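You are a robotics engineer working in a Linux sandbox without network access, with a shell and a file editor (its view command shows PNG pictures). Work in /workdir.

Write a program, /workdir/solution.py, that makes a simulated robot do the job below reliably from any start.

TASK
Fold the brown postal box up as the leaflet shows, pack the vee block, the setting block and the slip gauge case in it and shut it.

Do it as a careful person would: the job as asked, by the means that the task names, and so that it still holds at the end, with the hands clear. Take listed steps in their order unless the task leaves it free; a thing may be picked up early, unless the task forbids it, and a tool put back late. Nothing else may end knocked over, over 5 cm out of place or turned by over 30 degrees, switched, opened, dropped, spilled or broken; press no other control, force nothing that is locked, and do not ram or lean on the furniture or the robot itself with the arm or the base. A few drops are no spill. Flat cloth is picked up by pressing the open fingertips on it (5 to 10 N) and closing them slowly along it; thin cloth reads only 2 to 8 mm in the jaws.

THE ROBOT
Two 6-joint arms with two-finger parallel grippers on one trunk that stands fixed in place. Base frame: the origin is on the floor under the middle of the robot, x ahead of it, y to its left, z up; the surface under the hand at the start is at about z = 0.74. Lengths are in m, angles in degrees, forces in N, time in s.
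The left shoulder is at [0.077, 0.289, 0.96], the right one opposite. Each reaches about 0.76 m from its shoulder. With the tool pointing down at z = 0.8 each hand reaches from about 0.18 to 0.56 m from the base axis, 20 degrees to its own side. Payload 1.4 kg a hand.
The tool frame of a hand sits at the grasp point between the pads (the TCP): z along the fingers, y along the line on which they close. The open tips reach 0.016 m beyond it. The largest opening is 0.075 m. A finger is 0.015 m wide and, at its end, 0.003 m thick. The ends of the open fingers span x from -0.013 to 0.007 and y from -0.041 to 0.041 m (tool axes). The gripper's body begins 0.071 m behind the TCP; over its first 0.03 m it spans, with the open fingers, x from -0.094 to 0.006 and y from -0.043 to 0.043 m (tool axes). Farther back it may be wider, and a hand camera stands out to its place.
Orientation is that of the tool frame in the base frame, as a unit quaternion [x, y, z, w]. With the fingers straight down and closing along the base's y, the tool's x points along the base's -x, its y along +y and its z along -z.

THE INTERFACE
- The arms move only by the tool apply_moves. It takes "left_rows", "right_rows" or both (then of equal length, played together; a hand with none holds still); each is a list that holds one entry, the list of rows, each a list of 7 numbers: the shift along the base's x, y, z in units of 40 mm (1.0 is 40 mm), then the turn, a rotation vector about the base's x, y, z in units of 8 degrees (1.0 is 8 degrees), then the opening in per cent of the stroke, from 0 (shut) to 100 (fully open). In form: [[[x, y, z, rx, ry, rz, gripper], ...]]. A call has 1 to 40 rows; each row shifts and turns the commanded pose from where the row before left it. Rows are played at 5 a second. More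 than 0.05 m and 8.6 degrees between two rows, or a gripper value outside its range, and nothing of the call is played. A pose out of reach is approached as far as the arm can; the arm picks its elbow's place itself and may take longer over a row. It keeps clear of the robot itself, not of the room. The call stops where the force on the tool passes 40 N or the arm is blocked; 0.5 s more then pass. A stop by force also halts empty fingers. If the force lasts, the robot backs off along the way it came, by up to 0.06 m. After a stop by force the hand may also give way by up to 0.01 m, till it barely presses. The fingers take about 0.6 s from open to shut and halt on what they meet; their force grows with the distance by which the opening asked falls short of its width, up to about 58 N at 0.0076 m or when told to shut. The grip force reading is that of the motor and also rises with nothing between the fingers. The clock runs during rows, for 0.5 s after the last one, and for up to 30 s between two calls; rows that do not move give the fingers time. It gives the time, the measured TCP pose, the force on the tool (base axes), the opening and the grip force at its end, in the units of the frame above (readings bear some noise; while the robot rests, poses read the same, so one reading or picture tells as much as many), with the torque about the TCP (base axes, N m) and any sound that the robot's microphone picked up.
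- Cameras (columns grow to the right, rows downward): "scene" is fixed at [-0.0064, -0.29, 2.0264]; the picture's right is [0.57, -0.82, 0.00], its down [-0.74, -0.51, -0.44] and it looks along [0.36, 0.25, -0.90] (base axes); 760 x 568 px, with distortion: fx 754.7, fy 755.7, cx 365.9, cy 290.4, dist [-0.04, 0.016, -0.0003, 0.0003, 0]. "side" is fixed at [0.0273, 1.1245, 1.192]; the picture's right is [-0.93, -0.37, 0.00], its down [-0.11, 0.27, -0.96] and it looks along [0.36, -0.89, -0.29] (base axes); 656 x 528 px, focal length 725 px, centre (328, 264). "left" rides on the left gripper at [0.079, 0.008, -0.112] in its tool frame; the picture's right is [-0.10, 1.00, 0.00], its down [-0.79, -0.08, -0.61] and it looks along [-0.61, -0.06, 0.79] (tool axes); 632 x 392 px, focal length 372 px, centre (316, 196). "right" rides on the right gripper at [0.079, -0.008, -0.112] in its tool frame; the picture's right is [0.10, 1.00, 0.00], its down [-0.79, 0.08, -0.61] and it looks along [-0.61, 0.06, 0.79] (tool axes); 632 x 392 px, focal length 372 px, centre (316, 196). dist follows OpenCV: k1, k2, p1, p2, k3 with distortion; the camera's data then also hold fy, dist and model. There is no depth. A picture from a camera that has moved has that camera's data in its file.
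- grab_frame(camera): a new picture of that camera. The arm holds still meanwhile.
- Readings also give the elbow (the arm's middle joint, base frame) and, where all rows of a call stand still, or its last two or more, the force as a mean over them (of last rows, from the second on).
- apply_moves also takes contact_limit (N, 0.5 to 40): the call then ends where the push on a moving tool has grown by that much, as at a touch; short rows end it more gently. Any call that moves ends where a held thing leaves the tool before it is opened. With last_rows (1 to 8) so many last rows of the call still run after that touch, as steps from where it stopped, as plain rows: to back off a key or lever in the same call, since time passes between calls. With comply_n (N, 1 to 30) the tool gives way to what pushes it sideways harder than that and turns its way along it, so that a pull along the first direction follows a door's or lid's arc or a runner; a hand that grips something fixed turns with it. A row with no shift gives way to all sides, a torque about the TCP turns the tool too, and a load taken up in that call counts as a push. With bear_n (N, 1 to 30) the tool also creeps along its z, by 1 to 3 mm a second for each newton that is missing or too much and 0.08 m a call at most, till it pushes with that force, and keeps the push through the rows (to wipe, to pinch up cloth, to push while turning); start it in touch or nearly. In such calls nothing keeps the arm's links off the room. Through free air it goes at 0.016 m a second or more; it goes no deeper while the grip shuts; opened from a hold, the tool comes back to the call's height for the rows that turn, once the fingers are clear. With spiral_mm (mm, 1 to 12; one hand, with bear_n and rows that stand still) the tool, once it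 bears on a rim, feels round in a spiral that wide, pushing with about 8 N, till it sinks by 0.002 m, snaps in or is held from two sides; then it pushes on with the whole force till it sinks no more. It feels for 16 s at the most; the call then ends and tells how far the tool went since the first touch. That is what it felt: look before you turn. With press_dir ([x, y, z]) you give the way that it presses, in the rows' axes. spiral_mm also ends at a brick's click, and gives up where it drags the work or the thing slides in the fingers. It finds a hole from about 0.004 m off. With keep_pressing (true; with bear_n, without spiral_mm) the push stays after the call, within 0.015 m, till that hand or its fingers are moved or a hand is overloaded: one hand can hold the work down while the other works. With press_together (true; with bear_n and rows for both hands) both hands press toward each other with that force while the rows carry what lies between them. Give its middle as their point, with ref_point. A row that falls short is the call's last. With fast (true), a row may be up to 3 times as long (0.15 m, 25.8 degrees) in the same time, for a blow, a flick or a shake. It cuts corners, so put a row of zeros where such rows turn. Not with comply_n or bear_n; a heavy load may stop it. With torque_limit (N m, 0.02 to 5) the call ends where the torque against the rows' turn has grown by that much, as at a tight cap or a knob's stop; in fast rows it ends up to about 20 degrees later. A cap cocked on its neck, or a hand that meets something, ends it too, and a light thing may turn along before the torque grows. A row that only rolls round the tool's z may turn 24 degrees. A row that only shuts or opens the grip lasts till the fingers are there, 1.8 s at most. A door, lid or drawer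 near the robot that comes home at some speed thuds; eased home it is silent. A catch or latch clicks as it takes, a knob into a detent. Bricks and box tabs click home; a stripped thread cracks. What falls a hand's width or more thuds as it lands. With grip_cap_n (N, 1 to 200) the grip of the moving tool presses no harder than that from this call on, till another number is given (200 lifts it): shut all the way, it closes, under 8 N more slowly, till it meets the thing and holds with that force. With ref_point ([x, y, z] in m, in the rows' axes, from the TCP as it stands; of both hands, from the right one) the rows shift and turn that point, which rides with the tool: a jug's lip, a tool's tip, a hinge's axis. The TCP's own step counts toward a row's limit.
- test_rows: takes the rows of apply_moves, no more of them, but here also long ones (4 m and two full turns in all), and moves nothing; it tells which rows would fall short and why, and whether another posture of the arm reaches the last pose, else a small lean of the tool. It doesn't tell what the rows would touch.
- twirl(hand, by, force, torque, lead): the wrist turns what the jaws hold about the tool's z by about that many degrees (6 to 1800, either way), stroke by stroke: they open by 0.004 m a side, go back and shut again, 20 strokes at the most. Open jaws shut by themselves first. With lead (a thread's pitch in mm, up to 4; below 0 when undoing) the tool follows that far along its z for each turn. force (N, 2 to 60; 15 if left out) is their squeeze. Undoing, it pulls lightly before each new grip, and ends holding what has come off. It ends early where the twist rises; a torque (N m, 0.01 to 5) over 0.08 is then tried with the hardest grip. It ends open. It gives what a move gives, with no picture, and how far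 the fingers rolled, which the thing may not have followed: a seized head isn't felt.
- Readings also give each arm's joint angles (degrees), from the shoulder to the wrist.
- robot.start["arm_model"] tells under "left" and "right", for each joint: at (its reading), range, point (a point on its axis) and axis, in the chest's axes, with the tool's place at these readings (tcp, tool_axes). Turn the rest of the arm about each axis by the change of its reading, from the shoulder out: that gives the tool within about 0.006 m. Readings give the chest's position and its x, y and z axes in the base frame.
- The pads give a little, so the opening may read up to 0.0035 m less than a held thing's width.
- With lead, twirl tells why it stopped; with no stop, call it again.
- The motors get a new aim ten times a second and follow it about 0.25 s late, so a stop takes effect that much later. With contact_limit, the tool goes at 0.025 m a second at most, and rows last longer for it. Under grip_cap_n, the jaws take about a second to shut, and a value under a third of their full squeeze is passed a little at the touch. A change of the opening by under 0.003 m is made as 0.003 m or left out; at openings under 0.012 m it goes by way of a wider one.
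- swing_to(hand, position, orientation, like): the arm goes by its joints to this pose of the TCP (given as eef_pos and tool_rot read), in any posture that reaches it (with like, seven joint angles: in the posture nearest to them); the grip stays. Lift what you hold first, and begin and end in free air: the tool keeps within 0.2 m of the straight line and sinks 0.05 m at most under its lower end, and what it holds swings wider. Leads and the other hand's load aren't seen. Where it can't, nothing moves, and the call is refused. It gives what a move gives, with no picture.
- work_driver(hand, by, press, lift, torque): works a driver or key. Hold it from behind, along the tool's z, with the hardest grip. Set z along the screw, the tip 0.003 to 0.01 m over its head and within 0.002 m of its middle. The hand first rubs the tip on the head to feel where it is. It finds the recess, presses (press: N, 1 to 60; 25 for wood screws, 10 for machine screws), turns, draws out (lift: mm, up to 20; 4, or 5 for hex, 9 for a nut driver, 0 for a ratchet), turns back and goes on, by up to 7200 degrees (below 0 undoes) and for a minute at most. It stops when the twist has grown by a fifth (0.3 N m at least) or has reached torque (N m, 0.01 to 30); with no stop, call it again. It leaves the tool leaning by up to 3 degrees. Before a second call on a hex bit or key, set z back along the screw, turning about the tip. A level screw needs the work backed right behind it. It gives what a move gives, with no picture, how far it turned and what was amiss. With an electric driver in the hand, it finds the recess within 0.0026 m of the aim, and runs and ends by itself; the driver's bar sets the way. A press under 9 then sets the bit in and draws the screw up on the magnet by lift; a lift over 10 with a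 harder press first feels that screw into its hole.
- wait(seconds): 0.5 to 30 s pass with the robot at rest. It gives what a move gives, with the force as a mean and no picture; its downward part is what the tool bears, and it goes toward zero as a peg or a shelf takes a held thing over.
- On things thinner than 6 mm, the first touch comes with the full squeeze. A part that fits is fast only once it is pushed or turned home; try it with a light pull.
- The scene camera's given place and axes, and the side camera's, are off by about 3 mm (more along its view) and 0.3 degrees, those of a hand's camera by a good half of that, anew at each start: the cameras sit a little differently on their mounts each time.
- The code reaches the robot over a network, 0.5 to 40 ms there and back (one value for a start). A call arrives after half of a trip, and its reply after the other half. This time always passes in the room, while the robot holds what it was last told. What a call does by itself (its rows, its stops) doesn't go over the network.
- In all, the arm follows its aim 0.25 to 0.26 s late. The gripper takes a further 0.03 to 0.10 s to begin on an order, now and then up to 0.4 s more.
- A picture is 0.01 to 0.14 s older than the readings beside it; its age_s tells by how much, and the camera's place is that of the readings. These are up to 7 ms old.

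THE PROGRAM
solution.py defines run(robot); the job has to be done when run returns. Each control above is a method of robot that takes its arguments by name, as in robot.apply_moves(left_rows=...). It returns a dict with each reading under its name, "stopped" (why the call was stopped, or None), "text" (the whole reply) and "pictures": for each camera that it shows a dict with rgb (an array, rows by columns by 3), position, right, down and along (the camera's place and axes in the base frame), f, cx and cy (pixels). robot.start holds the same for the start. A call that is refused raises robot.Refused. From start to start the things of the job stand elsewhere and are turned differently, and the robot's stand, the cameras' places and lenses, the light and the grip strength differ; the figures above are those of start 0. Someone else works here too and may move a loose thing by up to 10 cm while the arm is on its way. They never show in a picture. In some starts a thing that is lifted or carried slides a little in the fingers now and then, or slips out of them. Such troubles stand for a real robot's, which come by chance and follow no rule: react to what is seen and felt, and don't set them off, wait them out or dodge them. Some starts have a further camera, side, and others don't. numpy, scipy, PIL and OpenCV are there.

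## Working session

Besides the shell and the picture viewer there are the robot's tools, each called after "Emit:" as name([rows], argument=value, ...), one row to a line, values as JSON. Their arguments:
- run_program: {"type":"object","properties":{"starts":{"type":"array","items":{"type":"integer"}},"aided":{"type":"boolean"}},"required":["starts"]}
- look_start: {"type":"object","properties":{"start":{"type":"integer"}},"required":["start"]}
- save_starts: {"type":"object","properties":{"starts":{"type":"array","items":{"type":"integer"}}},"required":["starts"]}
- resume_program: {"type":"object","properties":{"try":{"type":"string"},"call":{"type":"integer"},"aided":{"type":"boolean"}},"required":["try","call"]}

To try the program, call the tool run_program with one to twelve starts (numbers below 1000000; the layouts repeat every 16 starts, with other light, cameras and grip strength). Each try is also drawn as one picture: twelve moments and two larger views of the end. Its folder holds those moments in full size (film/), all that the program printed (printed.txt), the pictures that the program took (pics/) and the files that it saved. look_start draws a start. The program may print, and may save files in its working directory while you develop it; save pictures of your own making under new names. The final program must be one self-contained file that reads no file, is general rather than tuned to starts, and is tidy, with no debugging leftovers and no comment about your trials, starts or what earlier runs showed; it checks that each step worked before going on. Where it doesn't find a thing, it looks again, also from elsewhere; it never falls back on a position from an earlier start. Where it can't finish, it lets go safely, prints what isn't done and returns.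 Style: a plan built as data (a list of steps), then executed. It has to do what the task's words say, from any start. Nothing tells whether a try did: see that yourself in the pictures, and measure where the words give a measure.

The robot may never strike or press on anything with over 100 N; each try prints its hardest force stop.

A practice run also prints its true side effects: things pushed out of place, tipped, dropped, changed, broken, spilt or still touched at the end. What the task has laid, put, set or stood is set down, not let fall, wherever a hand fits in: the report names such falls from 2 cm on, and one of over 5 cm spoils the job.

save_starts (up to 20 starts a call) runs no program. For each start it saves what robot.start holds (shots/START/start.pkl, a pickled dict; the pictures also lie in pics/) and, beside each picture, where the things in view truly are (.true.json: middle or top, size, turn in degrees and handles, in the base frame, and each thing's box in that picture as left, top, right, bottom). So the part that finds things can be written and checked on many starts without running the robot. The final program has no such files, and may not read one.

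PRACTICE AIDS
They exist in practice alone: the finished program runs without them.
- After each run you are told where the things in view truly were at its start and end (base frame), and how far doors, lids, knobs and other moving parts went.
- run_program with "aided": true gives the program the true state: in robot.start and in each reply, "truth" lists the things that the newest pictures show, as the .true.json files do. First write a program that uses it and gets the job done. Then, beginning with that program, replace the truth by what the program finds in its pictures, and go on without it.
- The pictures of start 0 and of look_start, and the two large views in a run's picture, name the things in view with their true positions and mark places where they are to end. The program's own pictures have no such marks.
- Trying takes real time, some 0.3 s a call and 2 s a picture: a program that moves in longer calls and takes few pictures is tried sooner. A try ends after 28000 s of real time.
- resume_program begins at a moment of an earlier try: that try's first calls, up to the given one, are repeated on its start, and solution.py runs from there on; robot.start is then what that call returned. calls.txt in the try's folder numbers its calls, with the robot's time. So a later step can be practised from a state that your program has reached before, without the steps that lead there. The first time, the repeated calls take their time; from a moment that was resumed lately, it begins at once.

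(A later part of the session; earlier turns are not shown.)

```bash
cd /workdir && cat dev/job.py
```

```text
from moves import *

SPOT = np.array([0.40, 0.07])
HANDY = (0.52, -0.12, 0.4)
ROOM = np.array([[-0.074, -0.05], [0.074, 0.068]])
SEARCH = [(0.55, -0.2), (0.6, 0.05), (0.4, -0.3), (0.7, -0.3), (0.4, 0.1), (0.45, 0.35)]


def cheapest(cost, places, count):
    """The indices of so many cheap places, not too near each other."""
    for _ in range(count):
        i = cost.argmin()
        yield i
        cost = cost + 4 * np.exp(-np.square(places - places[i]).sum(1) / 3)
        cost[i] = np.inf


class Packer(Body):
    """Keeps track of the box and the items, and brings them where the hands can work on them."""

    def __init__(self, robot):
        super().__init__(robot)
        self.leaflet, self.places, self.ready = None, {}, False

    def pose(self):
        return self.world.x[self.world.at['box']].copy()

    def loose(self):
        return [name for name in ITEMS if self.places[name][3] == 0]

    def packed(self, name):
        """Whether an item lies in its own place in the box, clear of where the wings and the flap go."""
        corners = put(relative(frame_at(*self.places[name]), self.world.box()), ITEMS[name].corners())[:, :2]
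        return block_gaps(ROOM, corners).max() == 0 and math.dist(1000 * corners.mean(0), ITEMS[name].slot) < 15

    def gaze(self, hand, place, roll=0, distance=0.3):
        here = relative((np.eye(3), np.zeros(3)), self.world.box())
        options = gazes(np.r_[place, TABLE_Z], distance, roll)
        choice = self.choose([(cost, [key.within(here)]) for cost, (key,) in options], hands=[hand])
        if choice.room > 0:
            self.travel(hand, options[choice.index][1][0])
        return self.view(hand)

    def survey(self):
        """Find the table, the leaflet, the blank and the items, and learn the arms' errors from views of the blank."""
        views = [self.view('scene', self.robot.start)] if self.reply is self.robot.start else []
        for hand in sorted(HANDS, key=lambda hand: -abs(self.measured(hand).tip[1])):
            self.park(hand)
        views += [self.view(camera) for camera in ('scene', *HANDS)]
        for view in views[-2:]:
            self.world.fit_mount(view)
        self.map_room(views)
        pose = find_blank(views, self.world.table)
        if pose is None:
            raise Trouble('the blank is not in sight')
        self.world.reset(self.world.at['box'], pose, [0.008, 0.008, rad(3)])
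        self.world.fit(views[-3:-2])
        for hand in HANDS:
            for roll in (-50, 50, 0):
                views.append(self.gaze(hand, self.pose()[:2], roll))
                self.world.fit(views[-1:])
            self.park(hand)
        self.map_room(views)
        self.inspect(self.state(), self.state())
        self.locate(*ITEMS)
        self.ready = True

    def map_room(self, views):
        for view in views:
            self.world.aim(view)
        self.world.table = find_table(views)
        self.leaflet = find_leaflet(views, self.world.table)
        self.avoid(self.places)

    def avoid(self, names):
        """Keep the arms off the leaflet and these items."""
        self.blocks = {name: (*frame_at(*self.places[name]), ITEMS[name].bounds()) for name in names}
        if self.leaflet:
            self.blocks['leaflet'] = self.leaflet

    def spot_items(self, view):
        """Note where the view shows items, on the table or in the box, and tell which it shows."""
        def allowed(place):
            if self.leaflet:
                R, t, bounds = self.leaflet
                if block_gaps(bounds, (np.linspace([*place, TABLE_Z], [*place, 1], 12) - t) @ R).min() < 0.025:
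                    return False
            return inside(self.world.table, place) > 0 or level(place)

        def level(place):
            return CARD * (inside(HULLS[0], relative(frame_at(*place, 0), self.world.box())[1][:2]) > 0)
        if self.leaflet:
            view.hide(block_corners(*self.leaflet))
        found = find_items(view, allowed, level, self.places)
        self.places.update(found)
        return set(found)

    def locate(self, *names):
        self.park_both()
        seen = self.spot_items(self.view('scene'))
        for place in [self.places[name][:2] for name in names if name in self.places and name not in seen] + SEARCH:
            if seen >= set(names):
                break
            hand = 'left' if place[1] > 0.06 else 'right'
            self.park(other(hand))
            seen |= self.spot_items(self.gaze(hand, place, 30 * ((self.failures + 1) % 3 - 1)))
        self.avoid(self.places)
        self.park_both()
        if not seen >= set(names):
            raise Trouble(f'the {(set(names) - seen).pop()} is not in sight')

    def park_both(self):
        for hand in HANDS:
            self.park(hand)

    def box_view(self, camera):
        view = self.view(camera)
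        for name, place in self.places.items():
            view.hide(put(frame_at(*place), 1.2 * ITEMS[name].corners()))
        if self.leaflet:
            view.hide(block_corners(*self.leaflet))
        return view

    def measure(self, before, after, lost=False):
        self.park_both()
        views = [self.box_view(camera) for camera in CAMERAS]
        state = measure_box(views, self.world.table, before, after, lost)
        self.world.doubt(state, 0.003, np.where(state != before, 5, 1)[3:])
        if self.world.fit(views, 0.25 if lost else 0.08):
            return True
        self.world.doubt(after, 0.003, 5)
        return False

    def inspect(self, before, after):
        """Measure the box after work that was to take it from one state to another."""
        if self.measure(before, after):
            return
        angles = self.world.angles()
        if 20 < angles['back'] < 70 and len(self.loose()) == len(ITEMS):
            with suppress(Trouble):
                choice = self.choose(levels(angles))
                keys = levels(angles)[choice.index][1]
                self.travel(choice.hand, keys[0].within(self.world.box()))
                self.perform(choice.hand, keys)
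            if self.measure(before, after):
                return
        if not self.measure(before, after, lost=True):
            raise Trouble('the box does not look as it should')

    def sight(self, hand, item=None):
        """Look from close by, and check that the box or the item is still where it was."""
        if item is None:
            self.world.doubt(self.state(), 0.002, 2)
            if not self.world.fit([self.box_view(hand)], 0.12 + 0.05 * self.failures):
                raise Trouble('the box has been moved')
            return
        was, period = self.places[item], ITEMS[item].period()
        if item not in self.spot_items(self.view(hand)):
            raise Trouble(f'the {item} is gone from its place')
        now = self.places[item]
        now[2] -= period * round((now[2] - was[2]) / period)
        if math.dist(now[:2], was[:2]) > 0.02 or abs(now[2] - was[2]) > rad(12):
            raise Trouble(f'the {item} has been moved')

    def work(self, ways, choice, item=None, outcome=None):
        """Hold the box if the choice asks for it, look, and do the thing; `ways` gives the options for the state as known."""
        if choice.room <= 0:
            raise Trouble('the hands have no room')
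        hand, idle = choice.hand, other(choice.hand)
        if choice.hold:
            self.travel(idle, choice.hold[0].within(self.world.box()))
            self.perform(idle, choice.hold[1:])
        self.travel(hand, ways()[choice.index][1][0].within(self.world.box()))
        self.sight(hand, item)
        self.perform(hand, ways()[choice.index][1])
        if outcome is not None:
            self.world.x[:len(outcome)] = outcome
        self.park(hand)
        if choice.hold:
            self.perform(idle, choice.hold[-2::-1])
            self.park(idle)

    def let_go(self):
        """Put down what is held, and take both hands clear."""
        for hand in [hand for hand in (self.mover, other(self.mover)) if self.arms[hand].key is not LOOKOUTS[hand]]:
            with suppress(Trouble):
                if self.laden == hand and self.arms[hand].opening > 0.03:
                    here = self.measured(hand)
                    q = self.joints(hand, [here.but(shift=-depth * UP) for depth in range(0, 70, 4)])[0]
                    self.play(hand, [(angles, 0) for angles in q], contact_limit=8)
            self.laden = None
            with suppress(Trouble):
                here = self.measured(hand).but(min(1000 * self.arms[hand].opening + 14, 75), pause=3)
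                self.follow(hand, [here, here.but(back=30, shift=25 * UP)])
            with suppress(Trouble):
                self.park(hand)
        self.park_both()

    def state(self, pose=None, **creases):
        angles = {**self.world.angles(), **creases}
        return np.r_[self.pose() if pose is None else pose, rad([angles[name] for name in CREASES])]

    def strain(self, poses):
        """How badly places suit the box: by overhang, and by nearness to the chest, the items and the leaflet."""
        def at(points):
            turned = (points[:, 0] + 1j * points[:, 1]) * np.exp(1j * poses[:, 2:])
            return np.stack([turned.real + poses[:, :1], turned.imag + poses[:, 1:2], points[:, 2] + 0 * turned.real], -1)
        corners = at(np.vstack(slabs((0, 0, 0), self.world.angles())))
        base, ears = (inside(self.world.table, at(SLABS[0] * scale)[..., :2]).min(1) for scale in (1, [1.3, 1.7, 1]))
        cost = 30 * ramp(base, 0.015, -0.07) + 6 * ramp(ears, 0.025, -0.06) + 20 * ramp(block_gaps(CHEST, corners).min(1), 0.005, 0)
        placed = fold(self.world.angles())
        edges = at(np.array([put(placed[NAMES[i]], point) for i, point in zip(EDGE_PANEL[::4], EDGE_POINT[::4])]) + TABLE_Z * UP)
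        for name in self.loose():
            cost += 3 * ramp(np.linalg.norm(edges[..., :2] - self.places[name][:2], axis=-1).min(1), 0.085, 0.06)
        if self.leaflet:
            R, t, bounds = self.leaflet
            gap = block_gaps(bounds, (edges - t) @ R).min(1)
            cost += 3 * ramp(gap, 0.06, 0.025) + 30 * ramp(gap, 0.025, 0)
        return cost

    def station(self, yaws, judge, heeded=ITEMS):
        """Bring the box where `judge` finds the hands room, turned near one of these yaws. Returns the choice there."""
        for moves in range(5):
            now, angles = self.pose(), self.world.angles()
            handles = [name for name in ('side-', 'side+') if angles[name] > 40] or [
                name for name in CREASES if 'ear' in name and angles[name] > 45]
            turn = min((rad(yaw) - wrap(now[2] - rad(45)) - rad(45) for yaw in yaws), key=abs) if handles else 0
            far = abs(turn) > rad(95)
            goal = now[2] + (turn / 2 if far else turn)
            poses = np.vstack([now, list(product(SPOT[0] + np.arange(-4, 9, 2) / 100, SPOT[1] + np.arange(-14, 13, 2) / 100,
                                                 goal + rad(np.arange(-32, 33, 8) if handles else [0])))])
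            scale = np.array([0.02, 0.04, rad(7)])
            cost = np.abs((poses - [*SPOT, goal]) / scale).sum(1) + self.strain(poses)
            cost[0] += 99 if far else -3 - 3 * moves
            tried = []
            for i in cheapest(cost, poses / scale, 10):
                self.avoid(heeded if i == 0 else ())
                choice = judge(frame_at(*poses[i]))
                tried.append((9 if far else choice.room * (1 if i else 5 if moves else 2), i, choice))
                if tried[-1][0] >= 5:
                    break
            _, i, choice = max(tried)
            self.avoid(self.places)
            if i == 0:
                return choice
            self.move_box(poses[i], handles)
        raise Trouble('the box finds no place to be worked on')

    def move_box(self, goal, handles):
        now = self.pose()
        sweep = np.linspace(now, goal, 12)
        self.clear(sweep)
        if handles:
            def ways():
                return slides(self.world.angles(), handles, self.pose(), goal)
        else:
            def ways():
                return draws((0, 30), 2, 1000 * relative(frame_at(*goal), self.world.box())[1][:2], 6)
        before, after = self.state(), self.state(goal)
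        load = {name: relative(frame_at(*place), self.world.box()) for name, place in self.places.items() if place[3]}
        self.avoid(self.loose())
        self.work(ways, self.choose(ways()), outcome=after)
        for name, (R, t) in load.items():
            self.places[name] = np.r_[put(self.world.box(), t)[:2], goal[2] + unspin(R)[2], CARD]
        self.avoid(self.places)
        self.inspect(before, after)

    def distances(self, sweep, points):
        """How far points on the table are from the box at any of these places."""
        placed = fold({**self.world.angles(), **ajar(0)})
        points = np.c_[points, np.full(len(points), TABLE_Z)]
        return np.min([panel_gaps(placed, (points - t) @ R) for R, t in (frame_at(*pose) for pose in sweep)], axis=0)

    def clear(self, sweep):
        """Set aside the items that the box would come near."""
        later = [(*SPOT, yaw) for yaw in rad(np.arange(-60, 31, 15))]
        for moved in range(8):
            self.locate(*self.loose())
            near = [name for name in self.loose()
                    if self.distances(sweep, block_corners(*self.blocks[name])[:, :2]).min() < 0.03 - 0.003 * moved]
            if not near:
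                return
            try:
                self.set_aside(min(near, key=lambda name: self.places[name][1]), sweep, later, 6)
            except Trouble:
                self.let_go()
        raise Trouble('the items stay in the way')

    def refuges(self, name, foot, sweep, later, need):
        """Places for an item, the best first, each with the height at which to carry it there."""
        start, points = self.places[name][:2], GROUND[::4, 60::4].reshape(-1, 3)[:, :2]
        points = points[(inside(self.world.table, points) > 0.045) & (np.abs(np.linalg.norm(points - foot, axis=1) - 0.47) < 0.18)]
        others = np.array([place[:2] for key, place in self.places.items() if key != name])
        between = np.linspace(start + 0 * points, points, 9)[1:]
        passing = np.linalg.norm(between[..., None, :] - others, axis=-1).min(-1)
        crossing = self.distances([self.pose()], between.reshape(-1, 2)).reshape(passing.shape).min(0)
        way = np.linalg.norm(points - start, axis=1)
        cost = (need * ramp(np.linalg.norm(points - foot, axis=1), 0.49, 0.68) + 6 * ramp(inside(self.world.table, points), 0.075, 0.04)
                + 45 * ramp(self.distances(sweep, points), 0.09, 0) + 12 * ramp(self.distances(later, points), 0.1, 0)
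                + 30 * ramp(passing[-1], 0.1, 0.04) + 4 * ramp(passing.min(0), 0.08, 0.05) + 10 * ramp(crossing, 0.03, 0)
                + way / 0.08 + 2 * self.failures * ramp(way, 0.06, 0))
        if self.leaflet:
            R, t, bounds = self.leaflet
            above = np.concatenate([np.insert(between, 2, TABLE_Z + height, -1) for height in (0, 0.12)])
            cost += 40 * ramp(block_gaps(bounds, (above - t) @ R).min(0), 0.1, 0.02)
        for i in cheapest(cost, points / 0.03, 8):
            yield (*points[i], math.atan2(*(points[i] - foot)[::-1])), 48 if crossing[i] < 0.03 else 33 if passing[:, i].min() < 0.078 else 8

    def set_aside(self, name, sweep, later, need):
        """Take an item clear of the box's sweeps and of the other items, and within easy reach as far as there is need."""
        def local(pose):
            return relative(frame_at(*pose), self.world.box())

        def by_grip(goal, rise):
            return hands_over(ITEMS[name], local(self.places[name]), local(goal), rise)

        def by_touch(goal, _):
            here, there = (1000 * local(pose)[1][:2] for pose in (self.places[name], goal))
            return draws(here, ITEMS[name].size[2], there - here, 13)
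        self.avoid(set(self.places) - {name})
        for foot in sorted((arm.chain.foot[:2] for arm in self.arms.values()), key=partial(math.dist, self.places[name][:2] - [0, 0.1])):
            for ways in (partial(how, *refuge) for refuge in self.refuges(name, foot, sweep, later, need) for how in (by_grip, by_touch)):
                choice = self.choose(ways(), touch=())
                if choice.room >= 3:
                    return self.work(ways, choice, name)
        raise Trouble(f'the {name} is out of reach')


class Survey(NamedTuple):
    what: str
    leaves: dict = {}
    tries: int = 3

    def done(self, packer):
        return packer.ready

    def do(self, packer):
        packer.survey()


class Fold(NamedTuple):
    """Work on creases: how, with the box turned how, held where, the angles that it leaves, and those that it must."""
    what: str
    ways: Callable
    yaws: tuple
    pin: Callable
    leaves: dict
    needs: Callable
    lying: dict = {}
    tries: int = 7

    def done(self, packer):
        return self.needs(packer.world.angles())

    def do(self, packer):
        def ways():
            return self.ways(packer.world.angles())
        holds = self.pin and self.pin()
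        choice = packer.station(self.yaws, lambda frame: packer.choose(ways(), holds, frame=frame, angles=self.lying))
        before, after = packer.state(), packer.state(**self.leaves)
        packer.work(ways, choice, outcome=after)
        packer.inspect(before, after)


class Lock(Fold):
    def done(self, packer):
        return packer.heard.count('click') >= 2 and super().done(packer)


class Pack(NamedTuple):
    what: str
    name: str
    yaws: tuple
    leaves: dict = {}
    tries: int = 10

    def done(self, packer):
        return packer.packed(self.name)

    def do(self, packer):
        def ways():
            return packs(ITEMS[self.name], relative(frame_at(*packer.places[self.name]), packer.world.box()))

        def judge(frame):
            return min(packer.choose(options, frame=frame, angles=ajar(0), touch=touch) for options, touch in (
                (shuts(packer.world.angles()), NAMES), (packs(ITEMS['slip gauge case'], relative(frame_at(*HANDY), frame)), ())))
        if len(packer.loose()) == len(ITEMS) and not packer.failures:
            packer.station(self.yaws, judge, ())
        packer.locate(self.name)
        packer.avoid(set(packer.places) - {self.name})
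        choice = packer.choose(ways(), touch=())
        if choice.room < 3:
            return packer.set_aside(self.name, [packer.pose()], [packer.pose()], 30)
        packer.work(ways, choice, self.name)
        packer.places[self.name] = np.r_[put(packer.world.box(), on_blank(ITEMS[self.name].slot))[:2], packer.pose()[2], CARD]
        packer.inspect(packer.state(), packer.state())
        packer.locate(self.name)


def side_steps(ear):
    side, (u, v) = PANELS[ear][0], np.sign(HINGES[ear][0][:2])
    ears = [name for name in CREASES if PANELS[name][0] == side]
    yaws = (-55, 125)
    return [
        Fold(f'lift the {ear}', partial(lifts, ear), yaws,
             partial(pins, u * np.r_[30, 60, 100], -v * np.r_[20, 55, 95], (97 * u, -50 * v), 20),
             {ear: 66}, lambda a: a[ear] > 45 or a[side] > 35),
        Fold(f'haul the {side} up', partial(hauls, ear), yaws, partial(pins, (0, -40 * u), (-50, 0, 50), (-40 * u, 60 * v), 22),
             {ear: -7, side: 53}, lambda a: a[side] > 35 and a[ear] < 15),
        Fold(f'fold the {side} over', partial(rakes, side, 38, 44, 145), yaws, None, {side: 72}, lambda a: a[side] > 62),
        Fold(f'crease the {side}', partial(rakes, side, 38, 58, 175), yaws, None,
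             {side: 89, **dict.fromkeys(ears, -25)}, lambda a: a[side] > 82)]


def ear_step(ear, yaw):
    u, v = np.sign(HINGES[ear][0][:2])
    return Fold(f'turn the {ear} in', partial(crimps, ear), (yaw,), partial(pins, -u * np.r_[0, 25, 50], -v * np.r_[35, 10, -15], (0, 0), 12),
                {ear: 87}, lambda a: a[ear] > 79)


PIN_BACK = partial(pins, (-20, 0, 20), (15, 30, 45), (0, 25), 16)
PIN_FRONT = partial(pins, (-30, 0, 30), (-35, -10), (0, -10), 14)
PLAN = [
    Survey('find the blank and the items'),
    *side_steps('back ear-'),
    *side_steps('front ear+'),
    ear_step('back ear-', -35),
    ear_step('back ear+', -30),
    ear_step('front ear-', 24),
    ear_step('front ear+', 24),
    Fold('bend the front up', partial(rocks, 'front', 50), (15,), None, {'front': 15}, lambda a: a['front'] > 7),
    Fold('raise the front', raises, (15,), PIN_BACK, wall(47, 3, 0), lambda a: a['front'] > 30),
    Fold('bend its top over', bends, (15,), PIN_BACK, wall(50, 54, 24), lambda a: a['top'] + a['inner'] > 52, wall(90, 90, 90)),
    Fold('roll the inner wall over', tucks, (15,), PIN_BACK, wall(89, 80, 98), lambda a: a['top'] + a['inner'] > 155, wall(90, 90, 90)),
    Lock('press its tabs home', lambda a: presses((0, -68, 42), 25), (15,), None, {**wall(89, 89, 90), 'side-': 90, 'side+': 90},
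         lambda a: a['front'] > 80),
    Fold('bend the back up', partial(rocks, 'back', 60), (15,), None, {'back': 20}, lambda a: a['back'] > 7),
    Fold('raise the back and the lid', hoists, (18,), PIN_FRONT, ajar(47), lambda a: a['back'] + a['lid'] > 30),
    *[Fold(f'turn the {wing} in', partial(rolls, wing), (20,), PIN_FRONT, {wing: 68}, lambda a, wing=wing: a[wing] > 45, ajar(0))
      for wing in ('wing-', 'wing+')],
    Fold('turn the flap in', partial(rolls, 'flap'), (15,), None, {'flap': 70, 'back': 10, 'lid': 19}, lambda a: a['flap'] > 48, ajar(0)),
    *[Fold(f'crease the {wing}', partial(rakes, wing, 30, 43, 175), (15,), None, {wing: 94}, lambda a, wing=wing: a[wing] > 86, ajar(0))
      for wing in ('wing-', 'wing+')],
    *[Pack(f'pack the {name}', name, (-14,)) for name in ITEMS],
    Fold('shut the lid', shuts, (-14,), None, {'back': 88, 'lid': 93, 'flap': 85}, lambda a: a['back'] > 80 and a['back'] + a['lid'] > 175, ajar(0)),
]


def execute(packer, plan):
    """Do each step until it is seen to be done. Returns the steps that are left."""
    troubles = Trouble, packer.robot.Refused
    for i, step in enumerate(plan):
        for packer.failures in range(step.tries):
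            if step.done(packer):
                break
            try:
                step.do(packer)
            except troubles as trouble:
                print(f'{step.what}: {trouble}')
                with suppress(*troubles):
                    packer.let_go()
                    if packer.ready:
                        packer.inspect(packer.state(), packer.state(**step.leaves))
        if not step.done(packer):
            return plan[i:]
    return []


def run(robot):
    for step in execute(Packer(robot), PLAN):
        print('not done:', step.what)
```

```bash
cd /workdir && cat dev/moves.py
```

```text
from motion import *


def hand_axes(fingers, camera_side):
    z = unit(fingers)
    x = unit(np.array(camera_side, float) - z * (z @ camera_side))
    return np.c_[x, cross_matrix(z) @ x, z]


def pose(tip, R, opening, finger=0, **how):
    """A key from lengths in mm; with `finger` (+1 or -1 along the tool's y) the place is that finger's tip."""
    return Key((np.array(tip, float) - R[:, 1] * finger * opening / 2) / 1000, R, opening / 1000, **how)


def on_panel(name, angles, out, along=0.0, above=0.0):
    """A point (mm) given from the middle of a panel's crease, and the panel's axes: out, along, above."""
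    middle, way = HINGES[name]
    R, t = panel_frame(name, angles)
    axes = R @ np.c_[cross_matrix(UP) @ way, way, UP]
    return (R @ middle + t) * 1000 + axes @ [out, along, above], axes


def pinch(name, angles, out, along, slant, camera, opening, above=0.0, roll=0.0, **how):
    """The fingers on both faces of a panel, pointing at its crease but for the slant."""
    tip, axes = on_panel(name, angles, out, along, above)
    c, s = math.cos(rad(slant)), math.sin(rad(slant))
    R = about(axes[:, 1], roll) @ hand_axes(axes @ [-c, s, 0], axes @ [s, c, 0] * camera)
    return pose(tip, R, opening, **how)


def variants(way, **choices):
    return [way(**dict(zip(choices, values))) for values in product(*choices.values())]


def pins(us, vs, best, force):
    """Press the blank onto the table with the shut fingers, near the line along which it will be pushed."""
    def way(spot, lean, yaw):
        down = pose((*spot, 3), spin(rad([*lean, 0])) @ Rz(yaw) @ DOWN, 0, push=-force * UP)
        return 0.2 * np.hypot(*lean) + 0.08 * math.dist(spot, best), [down.but(shift=(0, 0, 50)), down.but(shift=(0, 0, 4)), down]
    return variants(way, spot=product(us, vs), lean=product((-22, 0, 22), repeat=2), yaw=range(0, 360, 45))


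def flicks(name, length, places, leans, now, stages):
    """Push on a panel's edge, towards its crease, and carry it up by friction through stages of
    (angles, distance from the crease, force)."""
    out, along = on_panel(name, {}, 0)[1].T[:2]
    force, height = stages[0][2], on_panel(name, now, length)[0][2]
    under = min(height - 3, 10) if height > 8 else 1.5
    stages = [stage for stage in stages[:-3] if on_panel(name, stage[0], length)[0][2] > height + 5] + stages[-3:]

    def way(place, tilt, camera, lean):
        R = about(out, tilt) @ about(np.cross(UP, out), lean) @ hand_axes(-UP, camera * along)

        def at(angles, s, inward, down=-1.0, above=-under, **how):
            return pose(on_panel(name, angles, s, place, above)[0], R, 60, np.sign(R[:, 1] @ out), push=-inward * out - down * UP, **how)
        if height > 8:
            near, *meet = at(now, length + 10, 0, 0), at(now, length, force, 0, pace=0.6)
        else:
            near, *meet = (at({}, length + 8, 0, 2, pace=0.5), at({}, length, force, 3, pace=0.6, pause=2), at({}, length, 3, 9, pause=2),
                           at({}, length, force, 3, note='feel'), at({}, length, force, 0))
        clear = at(*stages[-3][:2], 0, 0, -22)
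        return 0.4 * abs(tilt) + 0.3 * abs(lean - leans[0]) + 0.05 * abs(place), [
            near.but(shift=45 * UP), near.but(shift=8 * UP, note='settle'), near, *meet,
            *[at(*stage, pace=0.6) for stage in stages[:-1]], at(*stages[-1], above=-1.5, pause=4), clear, clear.but(shift=35 * UP)]
    return variants(way, place=places, tilt=(-20, -12, -6, 0, 6, 12, 20), camera=(-1, 1), lean=leans)


def lifts(ear, angles):
    length, place = 49 if 'front' in ear else 47.2, -4 * np.sign(HINGES[ear][0][0] * HINGES[ear][1][0])
    return flicks(ear, length, [place], (7, 14), angles, [({ear: a}, length - inset, force) for a, inset, force in (
        (13, 0, 6), (26, 0, 6), (42, 1, 5), (60, 5, 2.8), (80, 11, 1.8), (112, 13, 1.4))])


def wall(front, top, inner):
    return {'front': front, 'top': top, 'inner': inner}


def raises(angles):
    return flicks('inner', 35.6, (-12, 0, 12), (16, 10), angles, [(wall(front, bend, bend), out, force) for front, bend, out, force in (
        (18, 6, 35.6, 5), (35, 10, 35.6, 4.5), (52, 10, 33, 3.5), (72, 10, 28, 3.5), (90, 10, 22, 3.5))])


def ajar(angle):
    """The back and the lid when the lid has come up that far from flat."""
    back = min(0.58 * angle, 90)
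    return {'back': back, 'lid': angle - back}


def hoists(angles):
    return flicks('flap', 30.2, (-40, 0, 40), (20, 12), angles, [({'back': back, 'lid': lid}, out, force) for back, lid, out, force in (
        (16, 10, 30, 2), (26, 24, 26, 2), (36, 34, 20, 1.5), (50, 42, 15, 1.3), (70, 48, 12, 1.3))])


def hauls(ear, angles):
    """Stand a side up by its lifted ear, and turn the ear back so that it won't prop the side."""
    side = PANELS[ear][0]
    outward = np.sign(HINGES[ear][0][0] * HINGES[ear][1][0])
    first, (hinge, axis) = angles[side], HINGES[side]

    def way(start, end, camera, bend):
        def at(a, e, slant, torque=0.0, g=0, above=0, **how):
            key = pinch(ear, {ear: e, side: a}, 24, 5 * outward, -slant * outward, camera, g, above, **how)
            swing = np.cross(axis, key.tip - hinge)
            return key._replace(tip=key.tip + 0.008 * key.R[:, 2], push=torque * swing / (swing @ swing))
        wide, last = at(first, bend, start, 0, 50, -10), at(65, -5, end, 0, 36, pause=1)
        return 0.08 * abs(start - 30) + 0.08 * abs(end - 60) + 0.1 * abs(bend - 65), [
            wide.but(back=45), wide, at(first, bend, start, 0, 24, pace=0.4), at(first, bend, start, pause=2, note='pinched'),
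            at(first + 30, bend - 5, (2 * start + end) / 3, 0.16), at(first / 2 + 60, bend - 20, (start + 2 * end) / 3, 0.16),
            at(88, 10, end, 0.12), at(105, -50, end, 0.12, pause=3), at(65, -5, end), last, last.but(back=45)]
    return variants(way, start=(-10, 10, 30), end=(60, 75, 90, 105), camera=(-1, 1), bend=(60, 75))


def lifted(angles, by):
    """The creases when the lid has been pushed up by so many degrees."""
    back = min(angles['back'] + 0.58 * by, 90)
    return {**angles, 'back': back, 'lid': angles['back'] + angles['lid'] + by - back}


def lid_grasps(upper):
    """Slants and camera sides that keep the fingers' broad side off the lid."""
    if not upper:
        return list(product((-30, -15, 0, 15, 30), (-1, 1)))
    return [(-upper * slant, upper) for slant in (30, 45, 60, 75, 90)] + [(-upper * slant, -upper) for slant in (25, 40, 55)]


def rolls(name, angles):
    """Pinch a wing or the flap of the raised lid and roll it in."""
    now, upper = angles['back'] + angles['lid'], np.sign(HINGES[name][1][1])

    def way(along, grasp, early, lifts, top):
        at = lambda by, a, g=0, **how: pinch(name, {**lifted(angles, by), name: a}, 17, along, *grasp, g, squeeze=45, **how)
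        (first, last), start, rest = lifts, angles[name] + early, 0.5 * top
        grip = at(first, start, pause=2, note='pinched')

        def behind(by, gap, opening, **how):
            tip, axes = on_panel(name, lifted(angles, by), 17, along, -gap - early / 5)
            return pose(tip, grip.R, opening, -np.sign(grip.R[:, 1] @ axes[:, 2]), **how)
        wide, free = behind(0, 15, 60), at(max(last, 20 - now) if last < 0 else 0.6 * last, rest, 30, pause=1)._replace(R=at(last, rest).R)
        return 0.1 * early + 0.2 * (140 - top) + 0.05 * abs(first - 15), [
            wide.but(back=45), wide, behind(first, 2, 40), behind(first, 2, 16, pace=0.3), grip,
            *[at(*both) for both in np.linspace((first, start), (last, top), 5)[1:-1]],
            at(last, top, pause=4), at(last, (top + rest) / 2), at(last, rest), at(last, rest, 20), free, free.but(back=45)]
    if name == 'flap':
        return variants(way, along=(-30, 0, 30), grasp=lid_grasps(upper), early=(20, 35),
                        lifts=[(6, 8 - now), (6, 25 - now)], top=(110, 125, 140))
    return variants(way, along=[38 * upper], grasp=lid_grasps(upper), early=(15, 30, 45), lifts=[(by, by) for by in (8, 20, 35)], top=(120, 140))


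def presses(spot, force, lean=15):
    """Press straight down on a place with the shut fingers."""
    def way(lean, yaw):
        down = pose(spot, spin(rad([*lean, 0])) @ Rz(yaw) @ DOWN, 0, push=-force * UP, pause=3)
        return 0.3 * np.hypot(*lean), [down.but(shift=45 * UP), down.but(shift=6 * UP, note='settle'), down.but(), down, down.but(), down.but(shift=45 * UP)]
    return variants(way, lean=list(product((-lean, 0, lean), repeat=2)), yaw=(90, 270))


def levels(angles):
    """Press the tray back down when the box has come to rest on its lid."""
    def way(lean, yaw):
        keys = [pose(1000 * put(bend('back', -share * angles['back']), on_blank((0, 25))) + 4 * UP, Rx(-lean) @ Rz(yaw) @ DOWN, 0, pace=0.4)
                for share in (1.3, 0.8, 0.4, 0.1)]
        return 0.2 * abs(lean - 30), [keys[0].but(back=50), *keys, keys[-1].but(back=70)]
    return variants(way, lean=(20, 30, 40), yaw=range(0, 360, 45))


def crimps(ear, angles):
    """Sweep an ear round with one finger while the other keeps outside the side, then squeeze the two flat together."""
    hinge, axes = on_panel(ear, {PANELS[ear][0]: 90}, 0)
    out, inward = axes[:, 0], axes[:, 2]
    now = rad(angles[ear])

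    def way(lean, tilt):
        R = about(out, lean) @ about(np.cross(UP, out), tilt) @ hand_axes(-UP, -out)

        def at(beyond, within, opening, push=(0, 0), **how):
            return pose(hinge - 5 * UP + beyond * out + within * inward, R, opening, np.sign(R[:, 1] @ inward),
                        push=push[0] * out + push[1] * inward, squeeze=8, **how)
        first = at(36, min(47 * math.sin(now) - 22, 0), 14)
        free, last = at(20, 20, 34, pause=1), at(-40, 12, 24).but(shift=6 * UP)
        return 0.3 * abs(lean) + 0.2 * abs(tilt), [
            first.but(back=50), first, at(36, 0, 14, (0, 1)), at(28, 16, 30, (-1, 1)), at(8, 26, 42, (-1.5, 0)),
            at(-18, 22, 36, (-1.5, -1), pace=0.7), at(-24, 12, 18, (-1, 0), pace=0.4), at(-24, 5, 0, (-1, 0), pause=5),
            at(-24, 18, 30, pace=0.5), at(0, 24, 38), free, free.but(back=32), last.but(back=26), last,
            last.but(shift=10.5 * inward, push=3.5 * inward, pause=2), last, last.but(back=45)]
    return variants(way, lean=(-12, 0, 12), tilt=(-30, -15, 0, 15, 30))


def strokes(angles, stages, leanings, ending):
    """Lead the inner wall with one finger, while the other keeps outside the front, through stages of
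    (front, top, inner, share of the lean, that finger's distance from the front, force inwards, force down)."""
    def way(tilt, camera, leaning):
        upright = Ry(tilt) @ hand_axes(-UP, (camera, 0, 0))

        def at(front, top, inner, lean=1, slack=None, inward=0, down=0, above=-2):
            tip, R = on_panel('inner', wall(front, top, inner), 25, 0, above)[0], Rx(lean * leaning) @ upright
            foot, axes = on_panel('front', {'front': front}, 0, 0, -1.5)
            opening = 50 if slack is None else (tip - foot) @ axes[:, 2] / abs(R[:, 1] @ axes[:, 2]) + slack
            return pose(tip, R, opening, np.sign(R[1, 1]), push=np.array([0, inward, -down]), pace=0.5, pause=1)
        first = at(angles['front'], angles['top'], angles['inner'], above=-18)
        return 0.3 * abs(tilt) + 0.3 * (leanings[0] - leaning), [first.but(back=40), first, *[at(*stage) for stage in stages], *ending(at, upright)]
    return variants(way, tilt=(-24, -12, 0, 12, 24), camera=(-1, 1), leaning=leanings)


def bends(angles):
    """Stand the front up and bend its top over onto the ears."""
    return strokes(angles, [(*creases, 1, None, *push) for creases, push in (
        ((70, 8, 5), (2, 0)), ((90, 16, 12), (5, 1)), ((90, 32, 19), (5, 3)), ((90, 45, 27), (2, 5.5)), ((88, 80, 20), (-1.5, 9)),
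        ((88, 90, 25), (-2, 14)), ((88, 90, 25), (-2, 14)), ((80, 75, 10), (0, 2)))], (16, 8),
        lambda at, R: [at(60, 57, 2, above=-20), at(60, 57, 2, above=-20).but(back=40)])


def tucks(angles):
    """Catch the front between the fingers and stand it up, roll the inner wall down over the ears, and squeeze it home."""
    def ending(at, R):
        home = pose((0, -68.2, 20), R, 0, squeeze=13)
        return [home.but(14, pace=0.25, pause=2, squeeze=40), home.but(pause=5, squeeze=40), home.but(push=-10 * UP, pace=0.5, pause=2),
                home.but(back=-6, push=-20 * UP, pace=0.5, pause=2), home.but(12, back=-6, push=-12 * UP, pause=2),
                home.but(30, back=-6, pause=1), home.but(30, back=50)]
    front, inner = max(angles['front'] + 8, 64), angles['inner'] + 10
    top = max(180 - front - inner, angles['top'] + 5)
    return strokes(angles, [(front, top, inner, 1, 16, 0.5, 3), (front, top, inner, 1, 1, 2, 3), (77, top + 2, inner, 0.75, 1, 4, 4),
                            (86, 76, inner + 2, 0.45, 1, 3, 6), (87, 84, max(inner, 44), 0.2, 4, -2, 9),
                            (87, 92, max(inner, 50), 0.1, 6, -4, 7), (90, 90, 70, 0, 2.5, -2, 6)], (36, 30, 24), ending)


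def steers(angles, handles, frames, down):
    """Pinch the box by a standing side or ear and take it through frames, bearing down on it."""
    def way(name, along, slant, camera, steep):
        place = along if 'side' in name else 5 * np.sign(HINGES[name][0][0] * HINGES[name][1][0])

        def at(opening, **how):
            return pinch(name, {**angles, name: min(angles[name] + steep, 90)}, 18 if 'side' in name else 24, place, slant, camera,
                         opening, squeeze=45 if down else 30, **how)
        last = at(30, pause=1).within(frames[-1])
        return 0.1 * abs(slant) + 0.1 * steep, [
            at(40).but(back=45), at(40), at(0, pause=2, note='pinched'),
            *[at(0).within(frame)._replace(push=-down * UP) for frame in frames], at(0, pause=1).within(frames[-1]), last, last.but(back=45)]
    return variants(way, name=handles, along=(-35, 0, 35), slant=range(-45, 46, 15), camera=(-1, 1), steep=(5, 20))


def slides(angles, handles, now, goal):
    """Slide the box from one (x, y, yaw) to another."""
    return steers(angles, handles, [relative(frame_at(*place), frame_at(*now)) for place in np.linspace(now, goal, 5)[1:]], 0)


def rocks(crease, by, angles):
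    """Rock the tray over a crease and back, so that the table bends up the panel beyond it."""
    return steers(angles, ['side-', 'side+'], [bend(crease, -by * s) for s in (0.25, 0.5, 0.75, 1, 1, 1, 0.75, 0.5, 0.25, 0)], 5)


def rakes(name, length, anchor, top, angles):
    """Press one finger on the card inside a standing panel, and with the other bend the panel over to `top` degrees."""
    out, along = on_panel(name, {}, 0)[1].T[:2]
    raised = [{key: s * angles[key] for key in ('back', 'lid')} for s in ((1, 0.6, 0.3, 0) if 'wing' in name else (0,))]
    hold, first = min(length - 4, 0.6 * anchor), min(anchor, 60 - length * math.cos(rad(angles[name])))

    def way(place, tilt, camera):
        def at(lean, opening, down=0, inward=0, state={}, above=1.5, anchor=anchor, **how):
            R = about(out, tilt) @ about(np.cross(UP, out), -lean) @ hand_axes(-UP, camera * along)
            tip = on_panel(name, state, -anchor, place, 1.5)[0] + (above - 1.5) * UP
            return pose(tip, R, opening, -np.sign(R[:, 1] @ out), push=-down * UP - inward * out, **how)

        def over(angle, **how):
            span = anchor + hold * np.exp(1j * rad(angle))
            return at(deg(np.angle(span)), abs(span), 12 + angle / 11, angle / 25 - 2, **how)
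        near = [at(6, 75, state=state, above=7, anchor=first) for state in raised]
        clear = [at(18, 75, state=state, above=8) for state in raised[::-1]]
        return 0.3 * abs(tilt) + 0.05 * abs(place), [
            near[0].but(shift=45 * UP), *near, near[-1].but(note='settle'), at(6, 75, above=6), at(6, 75, above=0), at(6, 75, 18),
            at(18, 0.95 * anchor + 0.5 * length, 20, 1, pace=0.6), over(95, pace=0.5), over(120, pace=0.2),
            *[over(angle, pace=0.4, pause=1) for angle in range(135, top, 15)], over(top, pause=4), over(top - 20),
            at(26, 70, 16, pace=0.3, pause=2), *clear, clear[-1].but(shift=45 * UP)]
    return variants(way, place=(-20, 0, 20), tilt=(-24, -12, 0, 12, 24), camera=(-1, 1))


def hands_over(item, start, goal, rise):
    """Take an item that lies at one frame and set it down at another, `rise` mm above the table on the way."""
    def way(camera, lean, turn):
        R = Ry(camera * lean) @ hand_axes(-UP, (camera, 0, 0))
        low = pose((8 * R[0, 2], 0, 4 + 6 * abs(R[0, 2])), R, 0, squeeze=50)
        end = (goal[0] @ Rz(turn), goal[1])
        swing, loose = unspin(end[0] @ start[0].T), min(item.size[0], item.size[1] + 3) + 7
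        gate = end[1] + unit(start[1] - end[1]) * min(0.16, 0.8 * math.dist(start[1], end[1]))
        if rise > 40 and gate[1] > 0.07:
            gate = np.array([math.copysign(0.16, gate[0]), 0.07, 0])

        def high(share, place, **how):
            return low.but(shift=rise * UP, push=item.weight * UP, **how).within((spin(share * swing) @ start[0], place * [1, 1, 0]))
        take = [low.but(75, back=75, shift=15 * R[:, 0] + 10 * UP), low.but(72, shift=28 * UP, note='settle'), low.but(loose + 16), low.but(pause=4, note='gripped')]
        leave = [low.but(push=-2 * UP, pace=0.5, pause=1, note='set_down'), low.but(loose, pause=3), low.but(loose, shift=80 * UP)]
        return 0.15 * abs(lean - 5), [
            *[key.within(start) for key in take], high(0, start[1], note='trim'), high(0.5, (start[1] + gate) / 2),
            high(1, gate, note='trim'), high(1, end[1], note='trim'), *[key.within(end) for key in leave]]
    return variants(way, camera=(-1, 1), lean=range(-20, 46, 5), turn=(0, 180))


def packs(item, start):
    return hands_over(item, start, (np.eye(3), np.array([*item.slot, 1000 * CARD]) / 1000), 48)


def draws(place, height, shift, force):
    """Press on top of a thing with the shut fingers and draw it along the table."""
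    pull = unit([*shift, 0]) * 0.55 * force - force * UP

    def way(heading, lean, roll):
        R = Rz(heading) @ Ry(lean) @ Rz(roll) @ DOWN
        on, there = pose((*place, height + 1), R, 0), (*shift, 0)
        return 0.1 * lean, [
            on.but(shift=60 * UP), on.but(shift=8 * UP, note='settle'), on.but(shift=-2 * UP), on.but(push=-force * UP), on.but(push=pull),
            on.but(shift=there, push=pull, pace=0.7, pause=3), on.but(shift=there, push=-force * UP), on.but(shift=there),
            on.but(shift=there + 60 * UP)]
    return variants(way, heading=range(0, 360, 20), lean=(0, 20, 40, 55, 68), roll=range(0, 360, 90))


def shuts(angles):
    """Stroke the lid over so that the back wall leads, draw the flap in with the other finger, and press the lid home."""
    back, lid = angles['back'], angles['lid']
    stages = [(85, 5, 120), (90, 15, 118), (90, 30, 115), (90, 45, 112, 0.8), (90, 58, 110, 0.6)] if lid < 30 else [
        (back + 8, lid + 2, 62), (75, max(lid, 56), 64), (88, 60, 76, 0.8), (90, 64, 92, 0.6)]

    def way(camera, tilt, leaning, place):
        def at(spot, lean, opening=0, push=(0, 0), **how):
            R = Rx(-lean) @ Ry(tilt) @ hand_axes(-UP, (camera, 0, 0))
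            return pose((place, *spot[-2:]), R, opening, np.sign(R[1, 1]), push=np.array([0.0, *push]), squeeze=10, **how)

        def behind(back, lid, out, share=1.0, gap=4, **how):
            return at(on_panel('lid', {'back': back, 'lid': lid}, out, 0, -gap)[0], share * leaning, **how)

        def hook(back, gap, **how):
            key = behind(back, lid, 135, 0.8, 1.5, **how)
            return key._replace(tip=key.tip + 0.024 * key.R[:, 2] + [0, gap / 1000, 0])
        first, *rise = [behind(back, lid, stages[0][2], gap=25)] if back + lid > 75 else [
            hook(back, 22), *[hook(angle, 0, push=(-1, 0)) for angle in np.linspace(back, 80 - lid, 4)]]
        return 0.3 * abs(tilt) + 0.2 * (40 - leaning) + 0.05 * abs(place), [
            first.but(back=40), first, *rise, *[behind(*stage, pace=0.6) for stage in stages], at((-28, 82), 14, 0, (-0.5, -1)),
            at((-28, 82), 12, 52, (-0.5, -1), pause=2), at((-28, 82), -8, 50, (-0.5, -1), pace=0.5, pause=1),
            at((-28, 82), -16, 40, (0, -1), pace=0.4), at((-28, 82), -24, 32, (0.5, -1), pace=0.4),
            at((-26, 82), -30, 26, (2, -1), pace=0.4, pause=2), at((-28, 55), -28, 26, (2, -2), pace=0.4, pause=2),
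            at((-30, 54), -14, 32, (0, -2), pace=0.5), at((-30, 52), 12, 40, (0, -2), pause=1),
            at((-30, 43), 10, 40, (0, -3), pace=0.5, pause=2), at((-30, 60), 10, 40), at((0, 140), 10, 40)]
    return variants(way, camera=(-1, 1), tilt=(-24, -12, 0, 12, 24), leaning=(30, 40), place=(-30, 0, 30))


def gazes(target, distance, roll):
    """Point a hand's camera at a place (base frame), with the hand rolled about that far."""
    def way(pitch, yaw, extra):
        R = Rz(yaw) @ Ry(-pitch) @ Rz(roll + extra) @ DOWN
        tip = target - R @ (np.array([-0.35, 0, 0.93]) * distance + [0.079, 0, -0.112 - TIP])
        return 0.1 * (abs(pitch - 10) + abs(extra)), [Key(tip, R, STROKE)]
    return variants(way, pitch=range(-10, 61, 10), yaw=range(-45, 46, 15), extra=(-20, 0, 20))
```

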